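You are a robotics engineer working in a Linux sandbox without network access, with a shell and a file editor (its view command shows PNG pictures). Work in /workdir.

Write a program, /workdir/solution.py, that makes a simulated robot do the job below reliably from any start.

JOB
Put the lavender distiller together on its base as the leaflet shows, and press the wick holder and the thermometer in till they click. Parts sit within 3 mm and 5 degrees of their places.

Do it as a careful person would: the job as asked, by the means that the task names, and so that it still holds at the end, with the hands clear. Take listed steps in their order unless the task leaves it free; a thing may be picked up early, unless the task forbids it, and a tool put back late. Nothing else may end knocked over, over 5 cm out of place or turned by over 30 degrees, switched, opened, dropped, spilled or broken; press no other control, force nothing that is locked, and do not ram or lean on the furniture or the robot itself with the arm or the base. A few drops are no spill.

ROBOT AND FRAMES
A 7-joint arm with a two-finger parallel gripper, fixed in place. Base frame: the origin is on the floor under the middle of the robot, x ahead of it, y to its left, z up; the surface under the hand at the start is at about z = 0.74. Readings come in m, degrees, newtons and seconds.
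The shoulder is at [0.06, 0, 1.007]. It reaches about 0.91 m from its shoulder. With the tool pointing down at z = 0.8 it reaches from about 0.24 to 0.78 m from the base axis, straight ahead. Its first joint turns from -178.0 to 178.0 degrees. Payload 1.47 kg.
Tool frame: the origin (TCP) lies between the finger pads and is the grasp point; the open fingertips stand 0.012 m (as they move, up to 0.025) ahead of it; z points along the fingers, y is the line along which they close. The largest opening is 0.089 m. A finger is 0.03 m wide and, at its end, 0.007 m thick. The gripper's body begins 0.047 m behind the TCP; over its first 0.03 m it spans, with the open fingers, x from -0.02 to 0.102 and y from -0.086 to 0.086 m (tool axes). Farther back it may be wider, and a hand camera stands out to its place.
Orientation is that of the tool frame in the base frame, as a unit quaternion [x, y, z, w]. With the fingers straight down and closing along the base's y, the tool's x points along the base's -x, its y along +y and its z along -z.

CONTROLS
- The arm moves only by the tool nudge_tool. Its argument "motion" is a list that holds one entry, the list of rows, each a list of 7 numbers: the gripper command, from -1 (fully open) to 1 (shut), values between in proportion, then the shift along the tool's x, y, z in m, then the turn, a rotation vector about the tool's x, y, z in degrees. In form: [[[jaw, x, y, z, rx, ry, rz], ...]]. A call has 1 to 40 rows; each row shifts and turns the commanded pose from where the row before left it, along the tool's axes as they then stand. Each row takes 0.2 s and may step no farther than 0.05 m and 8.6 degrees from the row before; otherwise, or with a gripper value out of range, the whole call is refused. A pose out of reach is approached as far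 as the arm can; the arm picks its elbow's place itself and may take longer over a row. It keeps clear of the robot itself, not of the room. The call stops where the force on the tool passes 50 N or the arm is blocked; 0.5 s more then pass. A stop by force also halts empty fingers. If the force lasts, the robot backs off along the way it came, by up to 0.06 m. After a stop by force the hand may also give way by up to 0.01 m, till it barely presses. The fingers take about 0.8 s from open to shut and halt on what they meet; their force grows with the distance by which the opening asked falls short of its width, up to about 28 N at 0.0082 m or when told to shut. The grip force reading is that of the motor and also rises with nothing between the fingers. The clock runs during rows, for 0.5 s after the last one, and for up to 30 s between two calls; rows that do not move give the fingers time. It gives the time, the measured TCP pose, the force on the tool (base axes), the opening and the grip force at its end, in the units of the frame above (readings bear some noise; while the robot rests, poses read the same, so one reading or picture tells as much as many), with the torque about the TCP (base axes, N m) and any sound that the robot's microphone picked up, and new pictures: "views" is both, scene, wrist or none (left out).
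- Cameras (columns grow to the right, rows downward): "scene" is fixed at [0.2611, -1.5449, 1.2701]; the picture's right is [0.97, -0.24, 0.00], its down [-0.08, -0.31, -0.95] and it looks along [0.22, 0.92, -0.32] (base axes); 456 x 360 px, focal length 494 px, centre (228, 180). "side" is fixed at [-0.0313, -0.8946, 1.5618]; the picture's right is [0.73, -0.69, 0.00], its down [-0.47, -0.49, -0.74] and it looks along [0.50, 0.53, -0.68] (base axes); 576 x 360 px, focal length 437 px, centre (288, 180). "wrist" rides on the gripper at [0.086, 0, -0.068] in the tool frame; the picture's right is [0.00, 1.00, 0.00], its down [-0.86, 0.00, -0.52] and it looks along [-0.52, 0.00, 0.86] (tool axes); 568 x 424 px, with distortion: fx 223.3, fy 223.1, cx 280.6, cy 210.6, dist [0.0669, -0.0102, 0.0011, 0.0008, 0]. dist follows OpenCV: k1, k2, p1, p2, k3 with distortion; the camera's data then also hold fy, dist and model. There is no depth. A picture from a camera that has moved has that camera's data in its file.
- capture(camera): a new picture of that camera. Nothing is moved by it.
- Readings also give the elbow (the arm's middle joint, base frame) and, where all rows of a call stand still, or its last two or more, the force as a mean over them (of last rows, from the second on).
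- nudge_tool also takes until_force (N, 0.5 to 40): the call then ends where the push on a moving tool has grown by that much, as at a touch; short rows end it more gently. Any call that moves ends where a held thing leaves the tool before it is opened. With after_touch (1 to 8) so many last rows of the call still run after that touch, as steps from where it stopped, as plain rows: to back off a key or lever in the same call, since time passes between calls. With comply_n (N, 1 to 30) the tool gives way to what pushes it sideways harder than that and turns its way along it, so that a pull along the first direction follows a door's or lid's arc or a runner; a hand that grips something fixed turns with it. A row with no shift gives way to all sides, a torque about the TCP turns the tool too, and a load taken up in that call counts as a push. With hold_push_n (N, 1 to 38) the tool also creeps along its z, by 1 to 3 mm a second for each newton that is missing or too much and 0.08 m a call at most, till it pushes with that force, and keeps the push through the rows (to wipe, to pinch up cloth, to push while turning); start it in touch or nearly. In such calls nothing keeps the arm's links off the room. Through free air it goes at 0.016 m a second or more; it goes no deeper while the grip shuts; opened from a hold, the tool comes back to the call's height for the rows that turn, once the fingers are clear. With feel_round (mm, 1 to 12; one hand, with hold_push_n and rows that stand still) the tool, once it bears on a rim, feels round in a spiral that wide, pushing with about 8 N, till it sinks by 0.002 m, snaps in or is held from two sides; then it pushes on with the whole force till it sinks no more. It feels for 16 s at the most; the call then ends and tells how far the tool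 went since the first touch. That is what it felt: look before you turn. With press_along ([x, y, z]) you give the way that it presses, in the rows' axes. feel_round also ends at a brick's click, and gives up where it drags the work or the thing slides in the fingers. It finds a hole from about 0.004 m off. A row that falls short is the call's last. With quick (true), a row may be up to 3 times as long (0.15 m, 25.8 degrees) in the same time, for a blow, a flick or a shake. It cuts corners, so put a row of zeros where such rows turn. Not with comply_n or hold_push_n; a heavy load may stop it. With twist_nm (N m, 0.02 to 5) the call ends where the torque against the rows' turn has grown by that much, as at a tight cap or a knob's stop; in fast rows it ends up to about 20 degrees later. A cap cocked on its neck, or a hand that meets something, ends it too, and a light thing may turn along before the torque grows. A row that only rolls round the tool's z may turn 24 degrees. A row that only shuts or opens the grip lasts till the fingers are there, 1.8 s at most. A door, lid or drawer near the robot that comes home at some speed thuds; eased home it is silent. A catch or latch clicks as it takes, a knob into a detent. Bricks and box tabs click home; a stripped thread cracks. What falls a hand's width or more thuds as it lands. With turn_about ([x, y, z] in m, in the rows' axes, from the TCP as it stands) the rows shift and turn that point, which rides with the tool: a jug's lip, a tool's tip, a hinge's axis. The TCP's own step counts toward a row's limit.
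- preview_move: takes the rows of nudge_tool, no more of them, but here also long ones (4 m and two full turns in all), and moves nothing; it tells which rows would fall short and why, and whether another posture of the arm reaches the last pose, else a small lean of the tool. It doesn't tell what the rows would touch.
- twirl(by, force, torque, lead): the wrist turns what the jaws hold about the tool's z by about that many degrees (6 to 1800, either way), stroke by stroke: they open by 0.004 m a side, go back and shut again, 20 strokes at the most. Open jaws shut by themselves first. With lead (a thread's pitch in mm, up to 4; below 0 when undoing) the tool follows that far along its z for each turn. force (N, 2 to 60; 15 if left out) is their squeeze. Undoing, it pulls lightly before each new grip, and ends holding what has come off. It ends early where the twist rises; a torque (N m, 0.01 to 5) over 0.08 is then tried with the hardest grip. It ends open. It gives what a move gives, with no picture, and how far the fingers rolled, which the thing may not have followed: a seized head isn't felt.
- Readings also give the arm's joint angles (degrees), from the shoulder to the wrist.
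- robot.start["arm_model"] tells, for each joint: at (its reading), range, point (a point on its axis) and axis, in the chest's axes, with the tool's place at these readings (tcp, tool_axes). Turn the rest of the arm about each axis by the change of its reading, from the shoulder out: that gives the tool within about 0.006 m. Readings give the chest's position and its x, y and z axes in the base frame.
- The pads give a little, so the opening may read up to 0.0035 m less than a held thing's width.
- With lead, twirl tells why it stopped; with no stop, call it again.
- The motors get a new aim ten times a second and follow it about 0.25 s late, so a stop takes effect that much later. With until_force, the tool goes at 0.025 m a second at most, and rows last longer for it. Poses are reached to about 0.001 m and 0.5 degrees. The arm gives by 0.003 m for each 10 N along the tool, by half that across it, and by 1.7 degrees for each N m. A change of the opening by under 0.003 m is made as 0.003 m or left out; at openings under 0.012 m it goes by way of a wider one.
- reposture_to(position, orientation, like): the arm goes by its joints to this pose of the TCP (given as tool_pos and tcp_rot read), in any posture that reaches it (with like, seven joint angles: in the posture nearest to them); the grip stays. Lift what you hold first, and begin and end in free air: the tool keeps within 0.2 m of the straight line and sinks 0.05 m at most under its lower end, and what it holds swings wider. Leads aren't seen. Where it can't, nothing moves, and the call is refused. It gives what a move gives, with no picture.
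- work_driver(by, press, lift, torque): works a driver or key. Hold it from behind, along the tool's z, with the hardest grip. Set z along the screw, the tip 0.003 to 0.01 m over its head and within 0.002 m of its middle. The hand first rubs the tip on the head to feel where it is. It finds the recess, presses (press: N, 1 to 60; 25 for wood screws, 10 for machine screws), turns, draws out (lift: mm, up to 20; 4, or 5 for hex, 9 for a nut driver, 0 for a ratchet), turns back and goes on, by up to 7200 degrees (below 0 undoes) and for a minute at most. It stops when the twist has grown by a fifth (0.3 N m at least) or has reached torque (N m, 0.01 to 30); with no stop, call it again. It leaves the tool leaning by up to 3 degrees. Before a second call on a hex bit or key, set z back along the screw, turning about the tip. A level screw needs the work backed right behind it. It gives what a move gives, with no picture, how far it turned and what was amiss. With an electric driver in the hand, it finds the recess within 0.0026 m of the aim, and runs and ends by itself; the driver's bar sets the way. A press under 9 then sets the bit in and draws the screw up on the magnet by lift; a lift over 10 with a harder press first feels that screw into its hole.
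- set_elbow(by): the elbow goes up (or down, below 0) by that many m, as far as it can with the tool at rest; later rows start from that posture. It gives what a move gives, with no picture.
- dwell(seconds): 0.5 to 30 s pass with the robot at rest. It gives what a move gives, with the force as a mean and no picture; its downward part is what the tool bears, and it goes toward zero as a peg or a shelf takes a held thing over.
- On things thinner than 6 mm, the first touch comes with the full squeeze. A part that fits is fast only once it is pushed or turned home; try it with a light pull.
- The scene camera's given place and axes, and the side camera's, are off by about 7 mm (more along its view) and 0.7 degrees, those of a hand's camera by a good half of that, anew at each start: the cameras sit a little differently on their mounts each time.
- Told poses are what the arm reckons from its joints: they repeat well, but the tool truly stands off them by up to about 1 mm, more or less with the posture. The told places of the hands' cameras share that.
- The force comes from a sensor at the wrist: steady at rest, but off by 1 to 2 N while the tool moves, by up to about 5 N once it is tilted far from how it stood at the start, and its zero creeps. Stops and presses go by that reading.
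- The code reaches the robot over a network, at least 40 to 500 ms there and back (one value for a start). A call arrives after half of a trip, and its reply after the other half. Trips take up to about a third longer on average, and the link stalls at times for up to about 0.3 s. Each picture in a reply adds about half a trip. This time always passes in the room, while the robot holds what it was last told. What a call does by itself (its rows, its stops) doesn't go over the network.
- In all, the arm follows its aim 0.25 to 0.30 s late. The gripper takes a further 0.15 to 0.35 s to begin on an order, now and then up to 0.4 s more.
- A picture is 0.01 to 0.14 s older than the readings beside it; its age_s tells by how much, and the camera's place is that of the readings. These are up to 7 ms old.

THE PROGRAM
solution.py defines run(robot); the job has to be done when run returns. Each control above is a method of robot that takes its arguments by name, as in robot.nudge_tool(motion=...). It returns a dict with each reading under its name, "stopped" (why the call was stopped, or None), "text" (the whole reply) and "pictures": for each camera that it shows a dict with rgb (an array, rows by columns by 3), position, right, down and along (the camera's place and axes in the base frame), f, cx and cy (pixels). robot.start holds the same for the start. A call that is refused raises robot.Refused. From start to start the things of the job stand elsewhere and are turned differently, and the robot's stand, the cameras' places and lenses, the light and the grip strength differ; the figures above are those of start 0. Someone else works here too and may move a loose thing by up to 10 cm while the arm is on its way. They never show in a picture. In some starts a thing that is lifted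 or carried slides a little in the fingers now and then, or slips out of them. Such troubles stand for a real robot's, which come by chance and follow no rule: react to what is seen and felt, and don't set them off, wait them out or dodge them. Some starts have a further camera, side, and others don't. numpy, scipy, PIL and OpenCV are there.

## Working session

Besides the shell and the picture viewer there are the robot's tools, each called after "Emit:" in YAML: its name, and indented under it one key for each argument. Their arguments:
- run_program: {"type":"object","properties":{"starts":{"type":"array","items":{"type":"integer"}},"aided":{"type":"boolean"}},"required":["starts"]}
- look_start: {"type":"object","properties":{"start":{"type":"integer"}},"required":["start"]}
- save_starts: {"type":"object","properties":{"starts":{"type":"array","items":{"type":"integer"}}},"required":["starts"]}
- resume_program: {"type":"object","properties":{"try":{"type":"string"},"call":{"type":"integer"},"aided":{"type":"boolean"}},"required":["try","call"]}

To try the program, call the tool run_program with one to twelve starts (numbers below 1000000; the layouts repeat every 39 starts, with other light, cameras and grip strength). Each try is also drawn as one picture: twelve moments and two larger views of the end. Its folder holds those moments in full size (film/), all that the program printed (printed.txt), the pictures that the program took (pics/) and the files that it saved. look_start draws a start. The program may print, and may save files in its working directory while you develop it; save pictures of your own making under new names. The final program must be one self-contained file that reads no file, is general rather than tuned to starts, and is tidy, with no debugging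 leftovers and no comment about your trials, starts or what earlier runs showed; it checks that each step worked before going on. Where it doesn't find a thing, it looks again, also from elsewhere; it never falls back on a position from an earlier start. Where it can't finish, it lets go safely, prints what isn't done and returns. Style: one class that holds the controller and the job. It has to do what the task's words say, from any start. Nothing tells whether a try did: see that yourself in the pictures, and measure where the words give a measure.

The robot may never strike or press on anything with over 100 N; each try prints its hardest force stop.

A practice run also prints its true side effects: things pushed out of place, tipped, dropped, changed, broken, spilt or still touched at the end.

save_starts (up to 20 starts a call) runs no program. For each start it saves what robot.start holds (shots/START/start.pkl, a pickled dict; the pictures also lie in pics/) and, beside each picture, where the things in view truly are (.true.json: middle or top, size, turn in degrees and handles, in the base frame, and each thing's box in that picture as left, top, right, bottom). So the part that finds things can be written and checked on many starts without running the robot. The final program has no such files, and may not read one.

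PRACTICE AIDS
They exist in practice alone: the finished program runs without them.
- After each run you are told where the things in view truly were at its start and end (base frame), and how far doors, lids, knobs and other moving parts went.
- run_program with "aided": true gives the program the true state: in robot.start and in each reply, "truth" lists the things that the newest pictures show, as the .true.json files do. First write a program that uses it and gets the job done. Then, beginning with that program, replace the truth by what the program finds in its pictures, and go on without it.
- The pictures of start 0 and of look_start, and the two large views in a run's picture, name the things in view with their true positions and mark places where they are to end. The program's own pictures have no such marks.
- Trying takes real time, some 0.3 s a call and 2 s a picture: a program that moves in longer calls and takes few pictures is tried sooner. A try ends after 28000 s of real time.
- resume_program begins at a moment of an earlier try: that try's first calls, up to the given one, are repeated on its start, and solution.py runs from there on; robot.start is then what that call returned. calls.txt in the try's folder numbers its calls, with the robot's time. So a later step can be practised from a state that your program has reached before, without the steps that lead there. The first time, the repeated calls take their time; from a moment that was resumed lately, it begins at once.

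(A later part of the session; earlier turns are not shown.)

Emit:
run_program:
  starts: [2,5]
  aided: true

```text
start 2: the program ran to its end; ended at 1829 s after 1003 calls; force stops 0; side effects: alembic burner on the floor; alembic helmet was dropped, not set down; alembic worm was dropped, not set down; alembic lid was dropped, not set down; alembic burner was dropped, not set down; alembic pot was dropped, not set down; picture: runs/017_start2/film.png
truly, at the start (base frame, m): distiller base middle [0.513, -0.011, 0.776], turned -88.0 degrees; spirit burner middle [0.543, 0.437, 0.754], turned -25.0 degrees; oil flask middle [0.371, -0.199, 0.768], turned -62.0 degrees; small funnel middle [0.633, 0.211, 0.755], turned -138.0 degrees; cooler stand middle [0.607, -0.258, 0.791], turned -25.0 degrees; copper pot middle [0.794, 0.151, 0.782], turned -131.0 degrees; sieve plate middle [0.362, 0.239, 0.75], turned 70.0 degrees; copper column middle [0.314, 0.077, 0.776], turned -91.0 degrees; lavender basket middle [0.407, 0.319, 0.768], turned 100.0 degrees; onion helmet middle [0.677, 0.373, 0.775], turned -74.0 degrees; cooling bucket middle [0.463, -0.265, 0.779], turned -94.0 degrees; copper worm middle [0.458, 0.203, 0.797], turned -1.0 degrees; bucket lid middle [0.551, -0.429, 0.751], turned -59.0 degrees; swan neck middle [0.345, -0.365, 0.8], turned -90.0 degrees; wick holder middle [0.321, -0.008, 0.749], turned -89.0 degrees; thermometer middle [0.38, -0.09, 0.776], turned -90.0 degrees
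truly, at the end (base frame, m): distiller base middle [0.513, -0.011, 0.776], turned -88.0 degrees; spirit burner middle [0.238, 0.323, 0.014], turned -168.0 degrees; oil flask middle [0.371, -0.198, 0.768], turned -47.0 degrees; small funnel middle [0.646, 0.213, 0.751], turned -122.0 degrees; cooler stand middle [0.69, -0.13, 0.776], turned 89.0 degrees; copper pot middle [0.785, 0.153, 0.783], turned -132.0 degrees; sieve plate middle [0.362, 0.237, 0.75], turned 76.0 degrees; copper column middle [0.316, 0.076, 0.776], turned -93.0 degrees; lavender basket middle [0.417, 0.263, 0.762], turned 158.0 degrees; onion helmet middle [0.678, 0.375, 0.775], turned -73.0 degrees; cooling bucket middle [0.497, -0.32, 0.781], turned -34.0 degrees; copper worm middle [0.485, 0.282, 0.767], turned -16.0 degrees; bucket lid middle [0.552, -0.43, 0.751], turned -63.0 degrees; swan neck middle [0.342, -0.365, 0.8], turned -94.0 degrees; wick holder middle [0.356, 0.403, 0.751], turned 19.0 degrees; thermometer middle [0.436, 0.412, 0.746], turned 18.0 degrees
LOST the burner is nowhere to be seen -> table mode
LOST DBG ABORT the fingers came down on the stand
LOST DBG ABORT the fingers came down on the bucket
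Not done: burner, flask, wick holder, funnel, pot, stand, sieve, bucket, column, worm, basket, lid, helmet, swan neck, thermometer
calls 1003 pics 318 real 1563 cpu 181 sim 1829.3 eye [ 5.2 -0.9 -4.5] [ 0.2  0.4 -0.1]

start 5: the program ran to its end; ended at 1907 s after 1136 calls; force stops 0; side effects: alembic pot on the floor; alembic worm on the floor; alembic worm was dropped, not set down; alembic column was dropped, not set down; alembic bucket was dropped, not set down; picture: runs/017_start5/film.png
truly, at the start (base frame, m): distiller base middle [0.558, 0.337, 0.776], turned -37.0 degrees; spirit burner middle [0.347, 0.349, 0.754], turned 142.0 degrees; oil flask middle [0.823, 0.049, 0.768], turned -131.0 degrees; small funnel middle [0.172, 0.344, 0.755], turned 148.0 degrees; cooler stand middle [0.772, 0.184, 0.791], turned -36.0 degrees; copper pot middle [0.375, 0.482, 0.782], turned -46.0 degrees; sieve plate middle [0.468, 0.598, 0.75], turned -51.0 degrees; copper column middle [0.26, 0.41, 0.776], turned -22.0 degrees; lavender basket middle [0.363, 0.689, 0.768], turned 90.0 degrees; onion helmet middle [0.227, 0.55, 0.775], turned -41.0 degrees; cooling bucket middle [0.645, 0.095, 0.779], turned -71.0 degrees; copper worm middle [0.368, 0.154, 0.797], turned -39.0 degrees; bucket lid middle [0.457, 0.059, 0.751], turned 136.0 degrees; swan neck middle [0.644, -0.085, 0.8], turned -45.0 degrees; wick holder middle [0.297, 0.282, 0.749], turned 96.0 degrees; thermometer middle [0.474, 0.134, 0.776], turned -45.0 degrees
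truly, at the end (base frame, m): distiller base middle [0.742, 0.097, 0.776], turned -28.0 degrees; spirit burner middle [0.676, 0.131, 0.77], turned 170.0 degrees; oil flask middle [0.808, 0.062, 0.784], turned -96.0 degrees; small funnel middle [0.808, 0.062, 0.815], turned 126.0 degrees; cooler stand middle [0.891, 0.109, 0.791], turned 66.0 degrees; copper pot middle [1.875, -2.053, 0.055], turned 46.0 degrees; sieve plate middle [0.478, 0.592, 0.75], turned -45.0 degrees; copper column middle [0.338, 0.403, 0.768], turned -96.0 degrees; lavender basket middle [0.475, 0.657, 0.762], turned -10.0 degrees; onion helmet middle [0.226, 0.549, 0.775], turned -38.0 degrees; cooling bucket middle [0.639, 0.012, 0.779], turned 178.0 degrees; copper worm middle [0.751, 0.031, 0.027], turned -22.0 degrees; bucket lid middle [0.457, 0.06, 0.751], turned 137.0 degrees; swan neck middle [0.653, -0.072, 0.797], turned -31.0 degrees; wick holder middle [0.676, 0.131, 0.789], turned 152.0 degrees; thermometer middle [0.463, 0.156, 0.766], turned 26.0 degrees
LOST DBG ABORT the pot is not where it seemed to be -> table mode
LOST DBG ABORT the pot is not where it was
LOST DBG ABORT the fingers came down on the column
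LOST DBG ABORT the worm is not where it seemed to be
LOST DBG ABORT the thermometer cannot be taken as it seems to lie
Not done: pot, stand, sieve, bucket, column, worm, basket, lid, helmet, swan neck, thermometer
calls 1136 pics 374 real 1705 cpu 293 sim 1907.2 eye [ 4.7  0.9 -1.4] [0.2 0.  0.3]
```

```bash
cd /workdir; grep -E "^##|found|plan|identify|gone|inspect" runs/017_start5/notes.txt | cut -c1-150 | head -120
```

```text
34 plan burner True cost 1.8 lean 0 [ 51.  -0.   0. 126.   0.  54.   6.]
## DROP burner n 49 h 130 speed 0 at [496.8 382.2] base dist 75
## the burner slipped out of the fingers
59 found burner 5417 e 2.9 q 0.58 at [497.8 380.8] tilt 0 vs truth [-0.2 -1.2 -0.6] tilt 0
59 plan flask True cost 1.2 lean 16 [ 4. 52.  0. 50. -1. 62.  4.]
## DROP flask n 69 h 128 speed 0 at [813.2  48.4] base dist 386
## the flask slipped out of the fingers
80 found flask 7328 e 2.8 q 0.69 at [821.8  49. ] tilt 0 vs truth [-1.2  1.  -0.1] tilt 0
90 identify flask 1.12 tilt 0 off 0; 0.53 tilt 179 off 179; 0.34 tilt 90 off 90;
90 plan flask True cost 1.2 lean 16 [ 4. 51.  0. 51. -1. 61.  4.]
118 identify wick holder 0.70 tilt 90 off 0; 0.63 tilt 0 off 89; 0.58 tilt 88 off 176;
118 plan wick holder False cost 2.1 lean 0 [ 50. -15.   0. 144.   0.  50. -46.]
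124 gone wick holder -2.862581565163352
## the wick holder moved
134 found wick holder 886 e 1.6 q 0.60 at [244.2 301.5] tilt 89 vs truth [-0.4  0.  -0.3] tilt 89
141 identify wick holder 0.76 tilt 88 off 88; 0.58 tilt 64 off 84; 0.58 tilt 62 off 119;
141 plan wick holder False cost 2.1 lean 1 [ 58. -19.   0. 147.  -1.  53. -30.]
147 identify wick holder 0.70 tilt 88 off 90; 0.51 tilt 138 off 95; 0.49 tilt 60 off 93;
## DROP wick holder n 154 h 130 speed 0 at [ 32.6 538.9] base dist 561
## the wick holder slipped out of the fingers
164 found wick holder 818 e 1.5 q 0.37 at [ 30.2 536.8] tilt 0 vs truth [0.2 1.8 2.5] tilt 89
172 identify wick holder 0.70 tilt 89 off 89; 0.57 tilt 64 off 95; 0.56 tilt 64 off 79;
172 plan wick holder False cost 2.0 lean 65 [  72.   15.    0.  128.   86.   62. -139.]
181 identify wick holder 0.78 tilt 90 off 89; 0.60 tilt 62 off 88; 0.56 tilt 137 off 89;
196 identify wick holder 0.67 tilt 0 off 0; 0.48 tilt 179 off 179; 0.48 tilt 63 off 63;
196 plan wick holder True cost 1.6 lean 0 [ 87.  10.   0. 116.  -0.  55.  -3.]
201 identify wick holder 0.71 tilt 0 off 0; 0.56 tilt 179 off 179; 0.52 tilt 139 off 139;
230 identify funnel 1.02 tilt 0 off 0; 0.62 tilt 52 off 52; 0.62 tilt 60 off 60;
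230 plan funnel True cost 1.3 lean 0 [ 72. -16.   0. 144.  -0.  52.  -3.]
## DROP funnel n 240 h 131 speed 0 at [171.2 345.1] base dist 386
## the funnel slipped out of the fingers
249 found funnel 4811 e 2.5 q 0.68 at [171.3 346.7] tilt 0 vs truth [-0.7 -0.3 -0.1] tilt 0
257 identify funnel 1.03 tilt 0 off 0; 0.59 tilt 52 off 52; 0.58 tilt 55 off 55;
257 plan funnel True cost 1.3 lean 0 [ 72. -16.   0. 144.  -0.  51.  -3.]
277 plan pot True cost 0.8 lean 0 [57. 21.  0. 91.  0. 68. -3.]
## DROP pot n 289 h 129 speed 0 at [498.2 381.4] base dist 74
## the pot slipped out of the fingers
298 inspect burner e 0.9 q 0.13 [-0.5  0.7  0. ] [67, 58, 37]
298 inspect flask e 0.7 q 0.77 [-0.4 -0.1 -0.1] [30, 32, 34]
298 inspect wick holder e -0.3 q 0.25 [0.  0.1 0. ] [31, 34, 29]
298 inspect funnel e 2.5 q 0.72 [-0.4  0.  -0. ] [82, 75, 88]
308 found pot 26770 e 2.4 q 0.21 at [457.4 395.8] tilt 60 vs truth [ -6.2   0.1 -34.6] tilt 0
316 identify pot 0.46 tilt 59 off 59; 0.43 tilt 126 off 126; 0.43 tilt 179 off 179;
## the pot is not where it seemed to be
326 found pot 26280 e 2.6 q 0.21 at [519.5 361.3] tilt 99 vs truth [-11.6   5.  -38.9] tilt 0
334 identify pot 0.47 tilt 98 off 98; 0.44 tilt 125 off 125; 0.44 tilt 179 off 179;
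## the pot is not where it seemed to be
343 found pot 26729 e 2.6 q 0.22 at [506.7 356.5] tilt 40 vs truth [ -6.3  -2.3 -36.1] tilt 0
351 identify pot 0.50 tilt 125 off 125; 0.48 tilt 39 off 39; 0.47 tilt 56 off 56;
## the pot is not where it seemed to be
360 found pot 26826 e 2.7 q 0.21 at [491.1 347.1] tilt 58 vs truth [ -3.9   1.4 -33.8] tilt 0
368 identify pot 0.46 tilt 58 off 58; 0.42 tilt 125 off 125; 0.41 tilt 179 off 179;
## the pot is not where it seemed to be
378 found pot 27702 e 2.9 q 0.19 at [482.1 415. ] tilt 102 vs truth [  1.1  -4.9 -38.5] tilt 0
385 identify pot 0.48 tilt 125 off 125; 0.46 tilt 100 off 100; 0.44 tilt 126 off 126;
## LOST DBG ABORT the pot is not where it seemed to be -> table mode
395 found pot 28611 e 2.7 q 0.18 at [491. 349.] tilt 58 vs truth [ -3.5   3.  -34.2] tilt 0
395 plan pot False cost 1.6 lean 2 [ 45.  30.   0.  77.  -2.  75. -40.]
## the pot is not where it was
408 found pot 25618 e 2.3 q 0.22 at [477.6 411. ] tilt 59 vs truth [ -3.   -3.  -34.3] tilt 0
408 plan pot False cost 1.6 lean 3 [36. 19.  0. 93.  3. 68. 96.]
## the pot is not where it was
420 found pot 27542 e 2.5 q 0.23 at [458.2 377.6] tilt 56 vs truth [ -4.4  -3.1 -34.2] tilt 0
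420 plan pot False cost 1.6 lean 0 [39. 27.  0. 81.  0. 72. 37.]
## the pot is not where it was
433 found pot 28211 e 2.6 q 0.18 at [469.4 401.6] tilt 56 vs truth [  2.2   1.8 -33.9] tilt 0
433 plan pot False cost 1.6 lean 0 [38. 25.  0. 83.  1. 71. 67.]
## the pot is not where it was
446 found pot 27770 e 2.6 q 0.22 at [458.9 375.7] tilt 57 vs truth [ -3.7  -0.9 -34.1] tilt 0
446 plan pot False cost 1.6 lean 1 [39. 29.  0. 78.  1. 75. 30.]
## the pot is not where it was
459 found pot 29540 e 2.6 q 0.16 at [462.6 396.1] tilt 57 vs truth [ -1.8   1.5 -34.3] tilt 0
459 plan pot False cost 1.6 lean 1 [38. 26.  0. 82.  1. 73. 58.]
## LOST DBG ABORT the pot is not where it was
472 found pot 25792 e 2.4 q 0.20 at [460.5 389.6] tilt 58 vs truth [ -3.7  -5.7 -35.1] tilt 0
472 plan pot False cost 1.6 lean 2 [37. 26.  0. 83.  2. 73. 57.]
## the pot is not where it was
485 found pot 24694 e 2.5 q 0.22 at [511.9 364. ] tilt 126 vs truth [ -9.1   7.  -45. ] tilt 0
485 plan sieve True cost 0.9 lean 7 [56. 52.  0. 53.  0. 67. -4.]
## DROP sieve n 495 h 130 speed 0 at [465.  594.9] base dist 274
## the sieve slipped out of the fingers
505 found sieve 7525 e 2.4 q 0.86 at [475.6 592.2] tilt 0 vs truth [-1.4  0.2 -0.1] tilt 0
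512 identify sieve 1.16 tilt 0 off 0; 0.76 tilt 135 off 135; 0.75 tilt 135 off 135;
512 plan sieve True cost 0.9 lean 8 [55. 51.  0. 55.  1. 66. -6.]
## table ok sieve
531 identify sieve 0.97 tilt 0 off 0; 0.79 tilt 132 off 132; 0.74 tilt 133 off 133;
531 plan bucket True cost 0.7 lean 16 [ 13.  12.   0. 110.   1.  42.  -3.]
## DROP bucket n 542 h 131 speed 0 at [631.6 131. ] base dist 219
## the bucket slipped out of the fingers
552 found bucket 53364 e 3.0 q 0.62 at [646.1 105.8] tilt 0 vs truth [-0.8 -0.2 -0.3] tilt 0
560 identify bucket 1.06 tilt 0 off 0; 0.68 tilt 179 off 179; 0.52 tilt 89 off 89;
560 plan bucket True cost 0.7 lean 16 [ 14.  13.   0. 109.   1.  42.  -2.]
## table ok bucket
578 plan column True cost 0.7 lean 0 [ 64.  -1.   0. 123.   0.  58.   4.]
## DROP column n 589 h 130 speed 0 at [259.2 409.8] base dist 307
## the column slipped out of the fingers
598 found column 32576 e 3.2 q 0.70 at [301.4 406.7] tilt 90 vs truth [-0.8 -0.1 -0.6] tilt 89
605 identify column 1.07 tilt 90 off 90; 0.69 tilt 91 off 89; 0.29 tilt 179 off 90;
605 plan column True cost 1.1 lean 18 [  46.   18.    0.  103.   15.   71. -134.]
## the fingers came down on the column
621 identify column 1.04 tilt 90 off 90; 0.71 tilt 92 off 89; 0.30 tilt 179 off 90;
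621 plan column True cost 1.1 lean 18 [  46.   18.    0.  103.   15.   71. -134.]
## the fingers came down on the column
637 identify column 1.05 tilt 90 off 90; 0.69 tilt 92 off 90; 0.31 tilt 179 off 90;
637 plan column True cost 1.1 lean 18 [  46.   18.    0.  103.   15.   71. -134.]
## the fingers came down on the column
653 identify column 1.05 tilt 90 off 90; 0.73 tilt 92 off 89; 0.28 tilt 179 off 90;
653 plan column True cost 1.0 lean 18 [  46.   18.    0.  103.   15.   71. -134.]
## the fingers came down on the column
669 identify column 1.06 tilt 90 off 90; 0.73 tilt 92 off 89; 0.30 tilt 0 off 90;
669 plan column True cost 1.0 lean 18 [  46.   18.    0.  103.   15.   71. -134.]
## LOST DBG ABORT the fingers came down on the column
676 plan worm True cost 0.7 lean 0 [ 27. -25.   0. 138.  -0.  67.  -8.]
## DROP worm n 688 h 130 speed 0 at [367.6 154.3] base dist 263
## the worm slipped out of the fingers
715 found worm 3581 e 2.4 q 0.21 at [526.5 391.9] tilt 179 vs truth [-224.5  360.9  786.1] tilt 89
723 identify worm 0.39 tilt 0 off 89; 0.37 tilt 179 off 89; 0.36 tilt 179 off 90;
## the worm is not where it seemed to be
733 found worm 3174 e 2.4 q 0.18 at [479.7 352. ] tilt 179 vs truth [-271.3  321.1  785.9] tilt 89
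741 identify worm 0.44 tilt 86 off 113; 0.40 tilt 179 off 89; 0.39 tilt 179 off 90;
```

View /workdir/runs/017_start5/film.png

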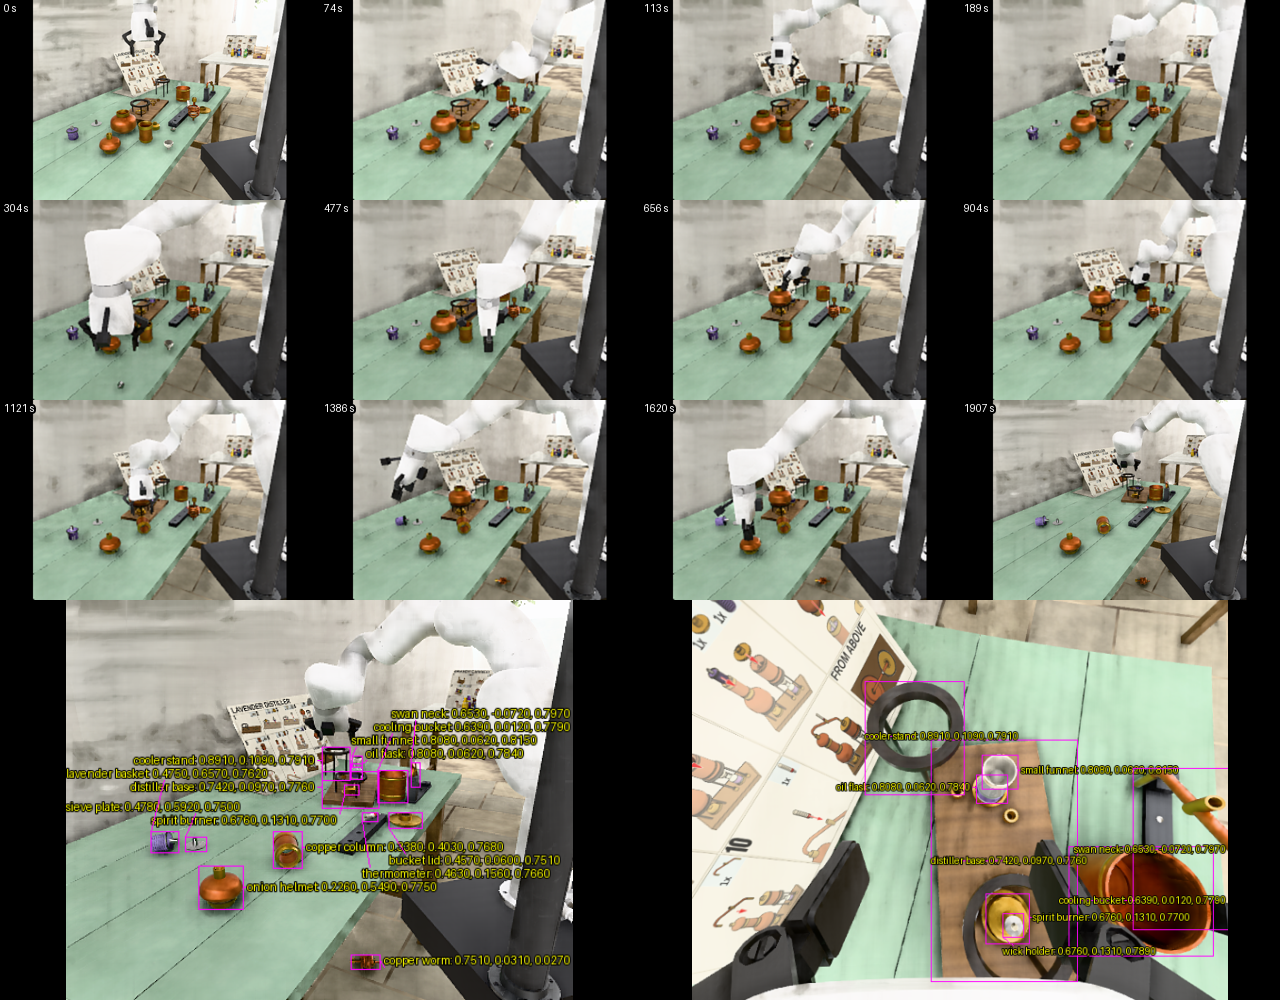

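```bash
cd /workdir; grep -E "^##|found|plan|gone" runs/017_start5/notes.txt | grep -v "slipped" | cut -c1-130 | tail -n +88 | head -60; grep -n "stopped\|thud" runs/017_start5/trace.txt | grep -v "push on\|grown\|touch" | cut -c1-200 | tail -20
```

```text
786 found worm 1804 e 1.2 q 0.17 at [514.4 352.2] tilt 0 vs truth [-236.8  321.3  786.4] tilt 89
## LOST DBG ABORT the worm is not where it seemed to be
803 found worm 1797 e 1.1 q 0.17 at [520.1 356. ] tilt 0 vs truth [-231.   325.2  786.2] tilt 89
803 plan basket True cost 1.1 lean 16 [67. 49.  0. 55. -2. 60.  8.]
## DROP basket n 813 h 129 speed 0 at [359.3 683.6] base dist 400
826 found basket 12240 e 2.9 q 0.44 at [480.5 684.7] tilt 86 vs truth [-1.6  1.7 -0. ] tilt 82
838 plan basket True cost 1.7 lean 33 [ 55.  38.   0.  84.  28.  29. -46.]
## table ok basket
859 plan lid True cost 1.3 lean 0 [  9.  -9.   0. 137.   0.  52.  -6.]
## DROP lid n 870 h 130 speed 0 at [455.7  59.2] base dist 295
879 found lid 29170 e 3.3 q 0.80 at [455.7  59.4] tilt 0 vs truth [-1.3  0.4  0. ] tilt 0
887 plan lid True cost 1.3 lean 0 [  8.  -9.   0. 137.   0.  52.  -7.]
## table ok lid
906 plan helmet True cost 0.9 lean 0 [73. 21.  0. 92.  0. 67. -2.]
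## DROP helmet n 917 h 131 speed 0 at [225.9 549.2] base dist 394
927 found helmet 27930 e 3.1 q 0.75 at [225.2 549.8] tilt 0 vs truth [-0.7  0.7 -0.2] tilt 0
935 plan helmet True cost 0.9 lean 0 [73. 21.  0. 93.  0. 66. -2.]
## table ok helmet
953 plan swan neck True cost 0.7 lean 0 [-8. 24.  0. 93.  0. 63. 37.]
## DROP swan neck n 964 h 130 speed 0 at [638.3 -81.1] base dist 425
974 found swan neck 11855 e 2.3 q 0.58 at [651.2 -74.1] tilt 0 vs truth [ 2.1  5.1 -5.3] tilt 12
983 plan swan neck True cost 0.7 lean 0 [-6. 26.  0. 91. -1. 63. 34.]
## table ok swan neck
1010 found swan neck 11397 e 2.4 q 0.54 at [652.  -65.4] tilt 0 vs truth [-0.5  6.1  2.1] tilt 11
1010 plan thermometer True cost 0.7 lean 8 [ 18.  -9.   0. 137.  -1.  44.   4.]
## DROP thermometer n 1021 h 130 speed 0 at [472.6 134.2] base dist 219
1030 found thermometer 835 e 1.1 q 0.49 at [464.6 152.5] tilt 0 vs truth [ 1.8 -3.5  9.8] tilt 89
## the thermometer cannot be taken as it seems to lie
1045 found thermometer 921 e 1.2 q 0.39 at [463.6 155.2] tilt 0 vs truth [ 0.7 -0.7  9.8] tilt 89
## the thermometer cannot be taken as it seems to lie
1060 found thermometer 847 e 1.2 q 0.39 at [462.8 156.1] tilt 0 vs truth [-0.1  0.1  9.8] tilt 89
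## the thermometer cannot be taken as it seems to lie
1075 found thermometer 1158 e 1.1 q 0.51 at [446.3 188.7] tilt 90 vs truth [ -5.7   9.4 -19.8] tilt 89
## the thermometer cannot be taken as it seems to lie
1125 found thermometer 178 e 1.4 q 0.23 at [832.3 102.4] tilt 0 vs truth [369.4 -53.6   9.9] tilt 89
## LOST DBG ABORT the thermometer cannot be taken as it seems to lie
## Not done: pot, stand, sieve, bucket, column, worm, basket, lid, helmet, swan neck, thermometer
## calls 1136 pics 374 real 1705 cpu 293 sim 1907.2 eye [ 4.7  0.9 -1.4] [0.2 0.  0.3]
495:495 nudge_tool t=833.9 real=2.2 p=[0.4653, 0.5946, 0.9011] w=0.0 F=[0.2, -0.2, 0.3] q=[54.3, 51.0, 2.4, 54.1, -1.5, 67.2, -3.6]   thud
526:526 nudge_tool t=883.1 real=2.0 p=[0.4752, 0.5899, 0.7698] w=0.0121 F=[0.4, 0.0, 0.6] q=[53.1, 58.4, 2.5, 63.3, -1.5, 49.8, -4.9] 3.5 stopped in row 9: the force on the tool changed by as much as 
542:542 nudge_tool t=912.9 real=2.2 p=[0.6317, 0.1314, 0.9486] w=0.0 F=[0.5, -0.3, 0.4] q=[12.6, 12.4, 0.2, 109.9, 0.4, 41.6, -2.4]   thud
573:573 nudge_tool t=964.1 real=2.4 p=[0.6332, 0.1421, 0.8195] w=0.0071 F=[0.2, -0.2, -0.4] q=[11.6, 25.0, 2.2, 115.5, 0.2, 23.4, -1.1] 3.5 stopped in row 10: the force on the tool changed by as much 
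589:589 nudge_tool t=996.0 real=3.0 p=[0.2593, 0.41, 0.9374] w=0.0 F=[0.3, -0.1, 0.4] q=[47.8, -1.1, 16.1, 123.2, 0.6, 57.5, 3.6]   thud
612:612 nudge_tool t=1034.4 real=3.0 p=[0.3647, 0.4006, 0.7836] w=0.07 F=[-0.7, -0.5, 0.9] q=[43.0, 28.9, 4.7, 109.3, 15.1, 53.9, -137.0] 3.5 stopped in row 16: the force on the tool changed by as muc
628:628 nudge_tool t=1064.6 real=2.8 p=[0.3658, 0.3999, 0.79] w=0.07 F=[-0.7, 0.1, 0.6] q=[43.1, 28.5, 4.3, 108.5, 15.3, 55.5, -137.1] 3.5 stopped in row 14: the force on the tool changed by as much a
644:644 nudge_tool t=1094.5 real=2.5 p=[0.3657, 0.4004, 0.7886] w=0.07 F=[-2.0, -0.3, 0.3] q=[43.1, 28.6, 4.3, 108.8, 15.5, 54.9, -137.3] 3.5 stopped in row 14: the force on the tool changed by as muc
660:660 nudge_tool t=1124.8 real=3.8 p=[0.3637, 0.4004, 0.7818] w=0.07 F=[-0.7, -0.6, 0.8] q=[43.4, 29.2, 4.4, 109.0, 15.2, 54.2, -137.4] 3.5 stopped in row 16: the force on the tool changed by as muc
676:676 nudge_tool t=1155.1 real=3.8 p=[0.3639, 0.4008, 0.7828] w=0.07 F=[0.5, -0.3, 0.6] q=[44.2, 28.9, 3.4, 109.4, 16.2, 53.8, -137.8] 3.5 stopped in row 15: the force on the tool changed by as much
688:688 nudge_tool t=1181.9 real=5.0 p=[0.3673, 0.1544, 0.9843] w=0.0 F=[0.6, 0.0, 0.7] q=[23.9, -24.9, 2.4, 138.0, 1.1, 67.4, -2.8]   thud, thud
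813:813 nudge_tool t=1381.7 real=3.9 p=[0.3596, 0.6838, 0.9374] w=0.0 F=[1.1, 0.0, 0.9] q=[65.8, 48.5, 1.8, 55.7, -3.6, 59.8, 8.4]   thud
854:854 nudge_tool t=1453.5 real=3.0 p=[0.467, 0.6199, 0.7765] w=0.0116 F=[0.7, -0.3, 2.4] q=[47.9, 52.0, 12.0, 86.0, 42.7, 10.1, -66.9] 3.5 stopped in row 9: the force on the tool changed by as much 
870:870 nudge_tool t=1484.9 real=3.3 p=[0.4564, 0.0591, 0.9061] w=0.0 F=[0.8, 0.0, 1.2] q=[8.5, -8.6, 0.0, 136.9, 0.0, 51.8, -6.3]   thud
901:901 nudge_tool t=1536.4 real=1.5 p=[0.4569, 0.0596, 0.776] w=0.032 F=[0.7, 0.0, 1.1] q=[6.5, 8.7, 1.9, 143.2, -0.5, 28.1, -6.0] 3.5 stopped in row 8: the force on the tool changed by as much as wa
948:948 nudge_tool t=1618.2 real=2.2 p=[0.2262, 0.5483, 0.821] w=0.0196 F=[0.6, 0.1, 1.3] q=[70.9, 29.5, 2.5, 101.8, -1.3, 49.1, -1.0] 3.5 stopped in row 9: the force on the tool changed by as much as
958:958 nudge_tool t=1634.0 real=1.1 p=[0.6388, -0.0807, 0.8847] w=0.0231 F=[0.5, -0.1, 1.3] q=[-7.2, 26.2, -1.0, 95.7, 0.8, 58.1, 36.2] 6  thud, thud
964:964 nudge_tool t=1647.2 real=2.8 p=[0.638, -0.0811, 0.965] w=0.0 F=[0.5, 0.0, 1.2] q=[-6.5, 21.9, -1.7, 88.7, 0.3, 68.9, 36.7]   thud
996:996 nudge_tool t=1695.4 real=1.3 p=[0.647, -0.0705, 0.8472] w=0.0095 F=[1.4, -1.3, 0.1] q=[-7.6, 30.8, -0.1, 94.8, 2.9, 55.3, 32.0] 3.5 stopped in row 10: the force on the tool changed by as much 
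1021:1021 nudge_tool t=1736.6 real=2.0 p=[0.4724, 0.1341, 0.9185] w=0.0 F=[0.8, -0.1, 1.2] q=[17.4, -8.8, 0.8, 137.3, -0.5, 43.3, 3.4]   thud
```

```bash
cd /workdir; grep -E "^##|found|plan|gone" runs/017_start2/notes.txt | grep -v "slipped" | cut -c1-125 
```

```text
35 plan burner True cost 1.8 lean 0 [42. 39.  0. 70. -0. 71. -3.]
## DROP burner n 49 h 143 speed 0.03 at [577.1 151.6] base dist 174
59 found burner 11138 e 3.4 q 0.74 at [597.3 168.3] tilt 179 vs truth [0.3 0.3 0. ] tilt 180
66 plan burner False cost 3.3 lean 29 [ 25.  45.   0.  63. -17.  97. -33.]
## LOST the burner is nowhere to be seen -> table mode
139 plan flask True cost 0.9 lean 0 [-32. -17.   0. 140.  -0.  57.  -2.]
## DROP flask n 150 h 130 speed 0 at [ 372.6 -198.9] base dist 235
159 found flask 6371 e 2.6 q 0.71 at [ 372.6 -197.9] tilt 0 vs truth [ 0.6  0.1 -0.2] tilt 0
167 plan flask True cost 0.9 lean 0 [-32. -17.   0. 140.  -0.  57.  -2.]
## table ok flask
191 plan wick holder False cost 2.1 lean 2 [ -4. -39.   0. 162.   3.  57.  83.]
## DROP wick holder n 204 h 129 speed 0 at [434.7 415.9] base dist 434
214 found wick holder 955 e 1.6 q 0.53 at [425.7 414.3] tilt 63 vs truth [-0.   0.6  0.4] tilt 89
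222 plan wick holder False cost 2.7 lean 66 [ 66.  14.   0. 129. -95.  56. 139.]
245 plan wick holder True cost 1.3 lean 0 [ 54.  10.   0. 116.   0.  54.  -6.]
## table ok wick holder
271 plan funnel True cost 1.3 lean 0 [20. 31.  0. 85. -0. 64.  5.]
## DROP funnel n 281 h 131 speed 0 at [634.7 211.7] base dist 253
291 found funnel 2670 e 1.7 q 0.74 at [632.7 210.6] tilt 64 vs truth [ 0.3 -0.  -0.5] tilt 63
300 plan funnel True cost 1.5 lean 7 [20. 45.  0. 62.  1. 81.  5.]
## table ok funnel
319 plan pot True cost 1.0 lean 16 [11. 48.  0. 52.  1. 64. -4.]
## DROP pot n 329 h 129 speed 0 at [790.4 150.5] base dist 320
342 found pot 65866 e 3.1 q 0.74 at [785.  153.2] tilt 0 vs truth [ 0.1  0.2 -0.1] tilt 0
350 plan pot True cost 1.0 lean 15 [12. 46.  0. 55.  1. 63. -4.]
## table ok pot
368 plan stand True cost 1.1 lean 0 [-22.  32.   0.  72.   0.  76.  33.]
389 found stand 20770 e 2.9 q 0.76 at [ 735.1 -112.2] tilt 75 vs truth [-0.2 -0.   0.3] tilt 76
401 plan stand True cost 1.1 lean 36 [-24.  10.   0. 102.  36.  47. -66.]
## the fingers came down on the stand
418 plan stand True cost 1.1 lean 36 [-24.  10.   0. 102.  36.  47. -66.]
## the fingers came down on the stand
435 plan stand True cost 1.1 lean 36 [-24.  10.   0. 102.  36.  47. -66.]
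## the fingers came down on the stand
452 plan stand True cost 1.1 lean 36 [-24.  10.   0. 102.  35.  47. -66.]
## the fingers came down on the stand
469 plan stand True cost 1.1 lean 36 [-24.  10.   0. 101.  35.  47. -66.]
## LOST DBG ABORT the fingers came down on the stand
476 plan sieve True cost 1.0 lean 16 [ 38. -21.   0. 155.   4.  30. -11.]
## DROP sieve n 488 h 130 speed 0 at [361.1 236.6] base dist 291
497 found sieve 7029 e 2.5 q 0.85 at [362.9 237.3] tilt 0 vs truth [ 0.9 -0.7 -0.1] tilt 0
505 plan sieve True cost 1.0 lean 16 [ 38. -21.   0. 155.   4.  30. -11.]
## table ok sieve
524 plan bucket True cost 0.8 lean 0 [-29.   3.   0. 115.  -0.  61.   2.]
## DROP bucket n 535 h 130 speed 0 at [ 484.  -231.3] base dist 222
544 found bucket 60904 e 3.1 q 0.65 at [ 502.5 -278.2] tilt 90 vs truth [ 1.2  0.1 -1.2] tilt 89
551 plan bucket True cost 0.9 lean 50 [ -57.   38.    0.   79.   43.   91. -128.]
## the fingers came down on the bucket
## the bucket is not where it seemed to be
578 found bucket 52731 e 3.1 q 0.75 at [ 517.5 -287.1] tilt 89 vs truth [ 0.6 -0.4 -1. ] tilt 89
586 plan bucket True cost 0.9 lean 50 [ -57.   41.    0.   75.   44.   91. -126.]
## the fingers came down on the bucket
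604 plan bucket True cost 0.9 lean 50 [ -57.   39.    0.   79.   45.   88. -126.]
## the fingers came down on the bucket
622 plan bucket True cost 0.9 lean 50 [ -57.   39.    0.   79.   45.   88. -126.]
## LOST DBG ABORT the fingers came down on the bucket
630 plan column True cost 0.8 lean 15 [  3. -43.   0. 159.  18.  64. -95.]
## DROP column n 643 h 131 speed 0 at [314.9  72. ] base dist 216
652 found column 16424 e 2.6 q 0.66 at [317.   75.9] tilt 0 vs truth [ 1.  -1.  -0.5] tilt 0
658 plan column True cost 0.8 lean 15 [  3. -43.   0. 159.  18.  64. -95.]
## table ok column
677 plan worm True cost 0.7 lean 0 [ 27.  -5.   0. 119.   0.  65.   1.]
## DROP worm n 687 h 131 speed 0 at [459.1 202.7] base dist 221
696 found worm 19452 e 3.2 q 0.66 at [458.7 202.3] tilt 0 vs truth [ 0.8  0.3 -0.4] tilt 0
703 plan worm True cost 0.7 lean 0 [ 27.  -5.   0. 119.  -0.  65.   0.]
## table ok worm
723 found worm 23115 e 3.1 q 0.64 at [469.2 227.3] tilt 90 vs truth [ 0.2  0.5 -1.2] tilt 89
723 plan basket True cost 0.9 lean 0 [ 43.   2.   0. 119.   0.  59.  -3.]
## DROP basket n 733 h 130 speed 0 at [408.1 319.3] base dist 347
742 found basket 10623 e 3.0 q 0.59 at [414.  291.7] tilt 82 vs truth [ 0.8  0.4 -0.6] tilt 82
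742 found burner 186 e 1.3 q 0.42 at [478.1 274.1] tilt 133 vs truth [239.1 -59.3 742.2] tilt 0
750 plan basket True cost 1.7 lean 41 [  14.   -3.    0.  138.   53.   56. -121.]
## table ok basket
770 plan lid True cost 1.3 lean 0 [-41.  40.   0.  71.  -0.  70.   4.]
## DROP lid n 781 h 129 speed 0 at [ 551.9 -428.6] base dist 419
792 found lid 31806 e 3.5 q 0.84 at [ 552.4 -428.7] tilt 0 vs truth [ 1.4  0.3 -0.2] tilt 0
801 plan lid True cost 1.3 lean 0 [-41.  40.   0.  70.  -0.  70.   4.]
## table ok lid
820 plan helmet True cost 1.0 lean 7 [31. 49.  0. 49. -0. 74.  1.]
## DROP helmet n 833 h 130 speed 0 at [671.5 369.4] base dist 412
843 found helmet 29383 e 3.2 q 0.70 at [677.9 374.7] tilt 0 vs truth [-0.   0.6 -0.3] tilt 0
850 plan helmet True cost 1.0 lean 8 [31. 49.  0. 50.  0. 73.  1.]
## table ok helmet
868 plan swan neck True cost 0.7 lean 8 [ -54.    4.    0.  112.    5.   71. -146.]
## DROP swan neck n 880 h 132 speed 0 at [ 346.6 -360.2] base dist 387
890 found swan neck 9428 e 2.5 q 0.50 at [ 341.6 -367.7] tilt 0 vs truth [-0.8 -1.3 -7.7] tilt 7
897 plan swan neck True cost 0.7 lean 7 [ -55.    2.    0.  114.    5.   69. -147.]
## table ok swan neck
917 plan thermometer True cost 0.7 lean 0 [-15. -23.   0. 148.  -0.  56.  -0.]
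## DROP thermometer n 928 h 132 speed 0 at [381.8 -90.6] base dist 154
937 found thermometer 3117 e 2.9 q 0.75 at [ 322.1 -139.1] tilt 90 vs truth [ 1.2 -0.2 -0.1] tilt 89
944 plan thermometer False cost 2.1 lean 1 [-29. -20.   0. 149.   0.  53.   9.]
964 plan thermometer True cost 1.6 lean 39 [ 62.  44.   0.  67. -29.  95. -45.]
## the thermometer is about to slide out of the fingers
984 plan thermometer True cost 1.7 lean 31 [ 59.  39.   0.  74. -24.  88. -45.]
## table ok thermometer
## Not done: burner, flask, wick holder, funnel, pot, stand, sieve, bucket, column, worm, basket, lid, helmet, swan neck, the
## calls 1003 pics 318 real 1563 cpu 181 sim 1829.3 eye [ 5.2 -0.9 -4.5] [ 0.2  0.4 -0.1]
```

```bash
cd /workdir; sed -n '605,613p' runs/017_start5/trace.txt | cut -c1-330; awk '$1>=605 && $1<=613' runs/017_start5/notes.txt | cut -c1-170;  sed -n '402,409p;552,560p' runs/017_start2/trace.txt | cut -c1-190; awk '($1>=401 && $1<=410)||($1>=551&&$1<=560)' runs/017_start2/notes.txt | cut -c1-170; cat dev/t_ov3.py
```

```text
605 capture t=0.0 real=0.7 p=None w=None F=None q=None   
606 nudge_tool t=1020.3 real=1.2 p=[0.3365, 0.4032, 0.8849] w=0.07 F=[0.3, -0.1, 0.6] q=[56.3, 10.4, -2.6, 118.0, 6.2, 53.7, 64.3]   
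607 reposture_to t=1023.0 real=1.2 p=[0.3521, 0.4005, 0.8957] w=0.07 F=[0.0, -0.4, 0.4] q=[49.0, 13.9, 1.2, 110.9, 10.1, 62.1, -34.6]   
608 reposture_to t=1025.8 real=1.6 p=[0.366, 0.3997, 0.9108] w=0.07 F=[0.4, -0.2, 0.5] q=[43.8, 18.1, 2.7, 102.6, 14.4, 71.5, -133.6]   
609 capture t=0.0 real=0.7 p=None w=None F=None q=None   
610 nudge_tool t=1030.2 real=1.8 p=[0.3657, 0.3992, 0.8245] w=0.07 F=[0.2, -0.3, 0.6] q=[42.9, 25.1, 4.0, 107.5, 15.4, 60.2, -136.4] 6  
611 capture t=0.0 real=0.7 p=None w=None F=None q=None   
612 nudge_tool t=1034.4 real=3.0 p=[0.3647, 0.4006, 0.7836] w=0.07 F=[-0.7, -0.5, 0.9] q=[43.0, 28.9, 4.7, 109.3, 15.1, 53.9, -137.0] 3.5 stopped in row 16: the force on the tool changed by as much as was asked; the commanded po 
613 nudge_tool t=1037.0 real=2.0 p=[0.3652, 0.4001, 0.8925] w=0.07 F=[0.2, -0.3, 0.3] q=[41.4, 19.0, 5.8, 104.5, 13.6, 68.3, -133.4]   
605 identify column 1.07 tilt 90 off 90; 0.69 tilt 91 off 89; 0.29 tilt 179 off 90;
605 refine column moved [ 0.   0.  -0.1] [-0. -0.  0.] q 0.73 e 2.9 vs truth [-0.6 -0.3 -1.2]
605 plan column True cost 1.1 lean 18 [  46.   18.    0.  103.   15.   71. -134.]
609 refine column moved [ 0.  -0.1  0. ] [ 0.1  0.5 -0. ] q 0.72 e 2.9 vs truth [-0.6 -0.4 -1.5]
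611 refine column moved [ 0.4  0.2 -0.3] [-0.  -0.4  0. ] q 0.74 e 3.0 vs truth [-0.2 -0.2 -1.6]
402 nudge_tool t=717.6 real=1.0 p=[0.688, -0.1324, 1.0311] w=0.0347 F=[-0.3, 0.5, -0.4] q=[-12.5, 41.3, -2.6, 47.1, 6.4, 93.4, 67.6]   
403 reposture_to t=719.9 real=1.0 p=[0.6919, -0.1444, 1.0464] w=0.0347 F=[-0.5, 0.4, 0.0] q=[-18.9, 25.7, -0.6, 74.5, 20.8, 70.1, 0.9]   
404 reposture_to t=722.1 real=0.8 p=[0.6557, -0.184, 1.0501] w=0.0347 F=[0.0, 0.6, -0.2] q=[-25.3, 10.1, 1.4, 101.8, 35.4, 46.9, -65.5]   
405 capture t=0.0 real=0.7 p=None w=None F=None q=None   
406 nudge_tool t=730.4 real=2.9 p=[0.6557, -0.1843, 0.8703] w=0.0347 F=[-0.2, 0.4, 0.2] q=[-27.8, 23.6, 7.3, 111.8, 53.9, 26.9, -88.9] 6  
407 capture t=0.0 real=0.7 p=None w=None F=None q=None   
408 nudge_tool t=732.9 real=0.9 p=[0.6555, -0.1851, 0.8526] w=0.0347 F=[-0.7, 0.2, 0.4] q=[-27.9, 25.6, 7.7, 111.6, 54.5, 25.3, -90.2] 3.5 stopped in row 6: the force on the tool changed by 
409 nudge_tool t=734.8 real=0.8 p=[0.6554, -0.1836, 0.8989] w=0.0347 F=[-0.2, 0.5, 0.0] q=[-26.4, 20.4, 5.4, 111.5, 49.1, 29.5, -83.3]   
552 nudge_tool t=996.8 real=1.1 p=[0.4828, -0.3134, 0.899] w=0.0238 F=[-0.5, 0.3, -0.1] q=[-37.0, 15.8, -1.3, 108.1, 5.6, 58.0, 65.0]   
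553 reposture_to t=999.5 real=1.0 p=[0.4858, -0.3366, 0.9159] w=0.0238 F=[-0.3, 0.3, 0.1] q=[-47.3, 25.9, -0.8, 91.9, 24.4, 76.8, -29.7]   
554 reposture_to t=1002.3 real=1.3 p=[0.494, -0.3666, 0.9677] w=0.0238 F=[-0.2, 0.2, 0.3] q=[-58.6, 36.1, 1.1, 75.6, 42.6, 95.4, -124.2]   
555 reposture_to t=1003.3 real=0.5 p=[0.4938, -0.367, 0.9177] w=0.0238 F=[-0.5, 0.4, 0.2] q=[-58.3, 38.9, 1.1, 78.9, 42.5, 90.8, -128.0]   
556 capture t=0.0 real=0.8 p=None w=None F=None q=None   
557 nudge_tool t=1006.9 real=1.4 p=[0.4944, -0.3662, 0.8579] w=0.0238 F=[-0.3, 0.2, 0.2] q=[-58.0, 43.2, 1.3, 81.3, 42.7, 85.5, -132.2] 6  
558 capture t=0.0 real=0.7 p=None w=None F=None q=None   
559 nudge_tool t=1009.1 real=1.0 p=[0.494, -0.3661, 0.8461] w=0.0238 F=[0.2, 0.0, 1.0] q=[-58.0, 44.2, 1.4, 81.6, 42.7, 84.5, -132.9] 3.5 stopped in row 5: the force on the tool changed by a
560 nudge_tool t=1011.2 real=1.2 p=[0.4937, -0.366, 0.8981] w=0.0238 F=[-0.3, 0.3, 0.4] q=[-58.4, 39.8, 1.6, 80.4, 42.3, 88.6, -129.3]   
401 identify stand 1.13 tilt 76 off 107;
401 refine stand moved [-0.1 -0.  -0.4] [-0.   0.1  0. ] q 0.80 e 3.0 vs truth [ 0.   0.4 -0.6]
401 plan stand True cost 1.1 lean 36 [-24.  10.   0. 102.  36.  47. -66.]
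405 refine stand moved [0.3 0.5 0.5] [ 0.2 -0.5 -0.1] q 0.85 e 2.8 vs truth [ 0.2  0.9 -0.5]
407 refine stand moved [-0.4 -0.4 -0.7] [-0.3  0.8  0.1] q 0.83 e 2.9 vs truth [ 0.1  0.4 -0.5]
551 identify bucket 1.04 tilt 90 off 90; 0.66 tilt 92 off 90; 0.46 tilt 179 off 90;
551 refine bucket moved [ 0.   0.  -0.1] [-0.  0. -0.] q 0.71 e 2.7 vs truth [ 1.3  0.4 -1.8]
551 plan bucket True cost 0.9 lean 50 [ -57.   38.    0.   79.   43.   91. -128.]
556 refine bucket moved [-0.1  0.6 -0.3] [ 0.1 -0.  -0.1] q 0.89 e 2.8 vs truth [ 1.1  1.1 -2.2]
558 refine bucket moved [0.2 0.1 0. ] [-0.1  0.  -0. ] q 0.89 e 3.0 vs truth [ 1.3  1.3 -2.1]
exec(open('t_log.py').read().split("if __name__")[0])
# usage: name RUN n1,n2 ; overlays the believed pose from notes.pkl
name,run,ns=sys.argv[1:4]; ims=[]
D,log=opened(run); notes,eye,ground=pickle.load(open(f'../runs/{run}/notes.pkl','rb')); D.eye=eye
for n in map(int,ns.split(',')):
    v=view_at(D,log,n); m=[x for x in notes if x[0]<=n and x[2]==name][-1]
    T=v.tool@m[3][1] if m[1]=='load' else m[4][name]; D.at={}
    p,_=D.visible_outline(name,T,v); px=project(D.lens,apply(inv(v.told@D.eye)@T,p))
    c=project(D.lens,apply(inv(v.told@D.eye)@T,middle(name))).astype(int); R=int(os.environ.get('R',80)); x0,y0=np.clip(c-R,0,D.lens.size-2*R)
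    im=cv2.resize(v.picture['rgb'][y0:y0+2*R,x0:x0+2*R,::-1],(300,300),interpolation=cv2.INTER_CUBIC); im2=im.copy()
    for u in (px-[x0,y0]+.5)*150/R: cv2.circle(im2,tuple(u.astype(int)),1,(0,0,255),-1)
    cv2.putText(im,f'{run[4:]}:{n}',(4,14),0,.5,(0,0,255)); ims.append(np.vstack([im,im2]))
cv2.imwrite('/tmp/o.png',np.hstack(ims))
```

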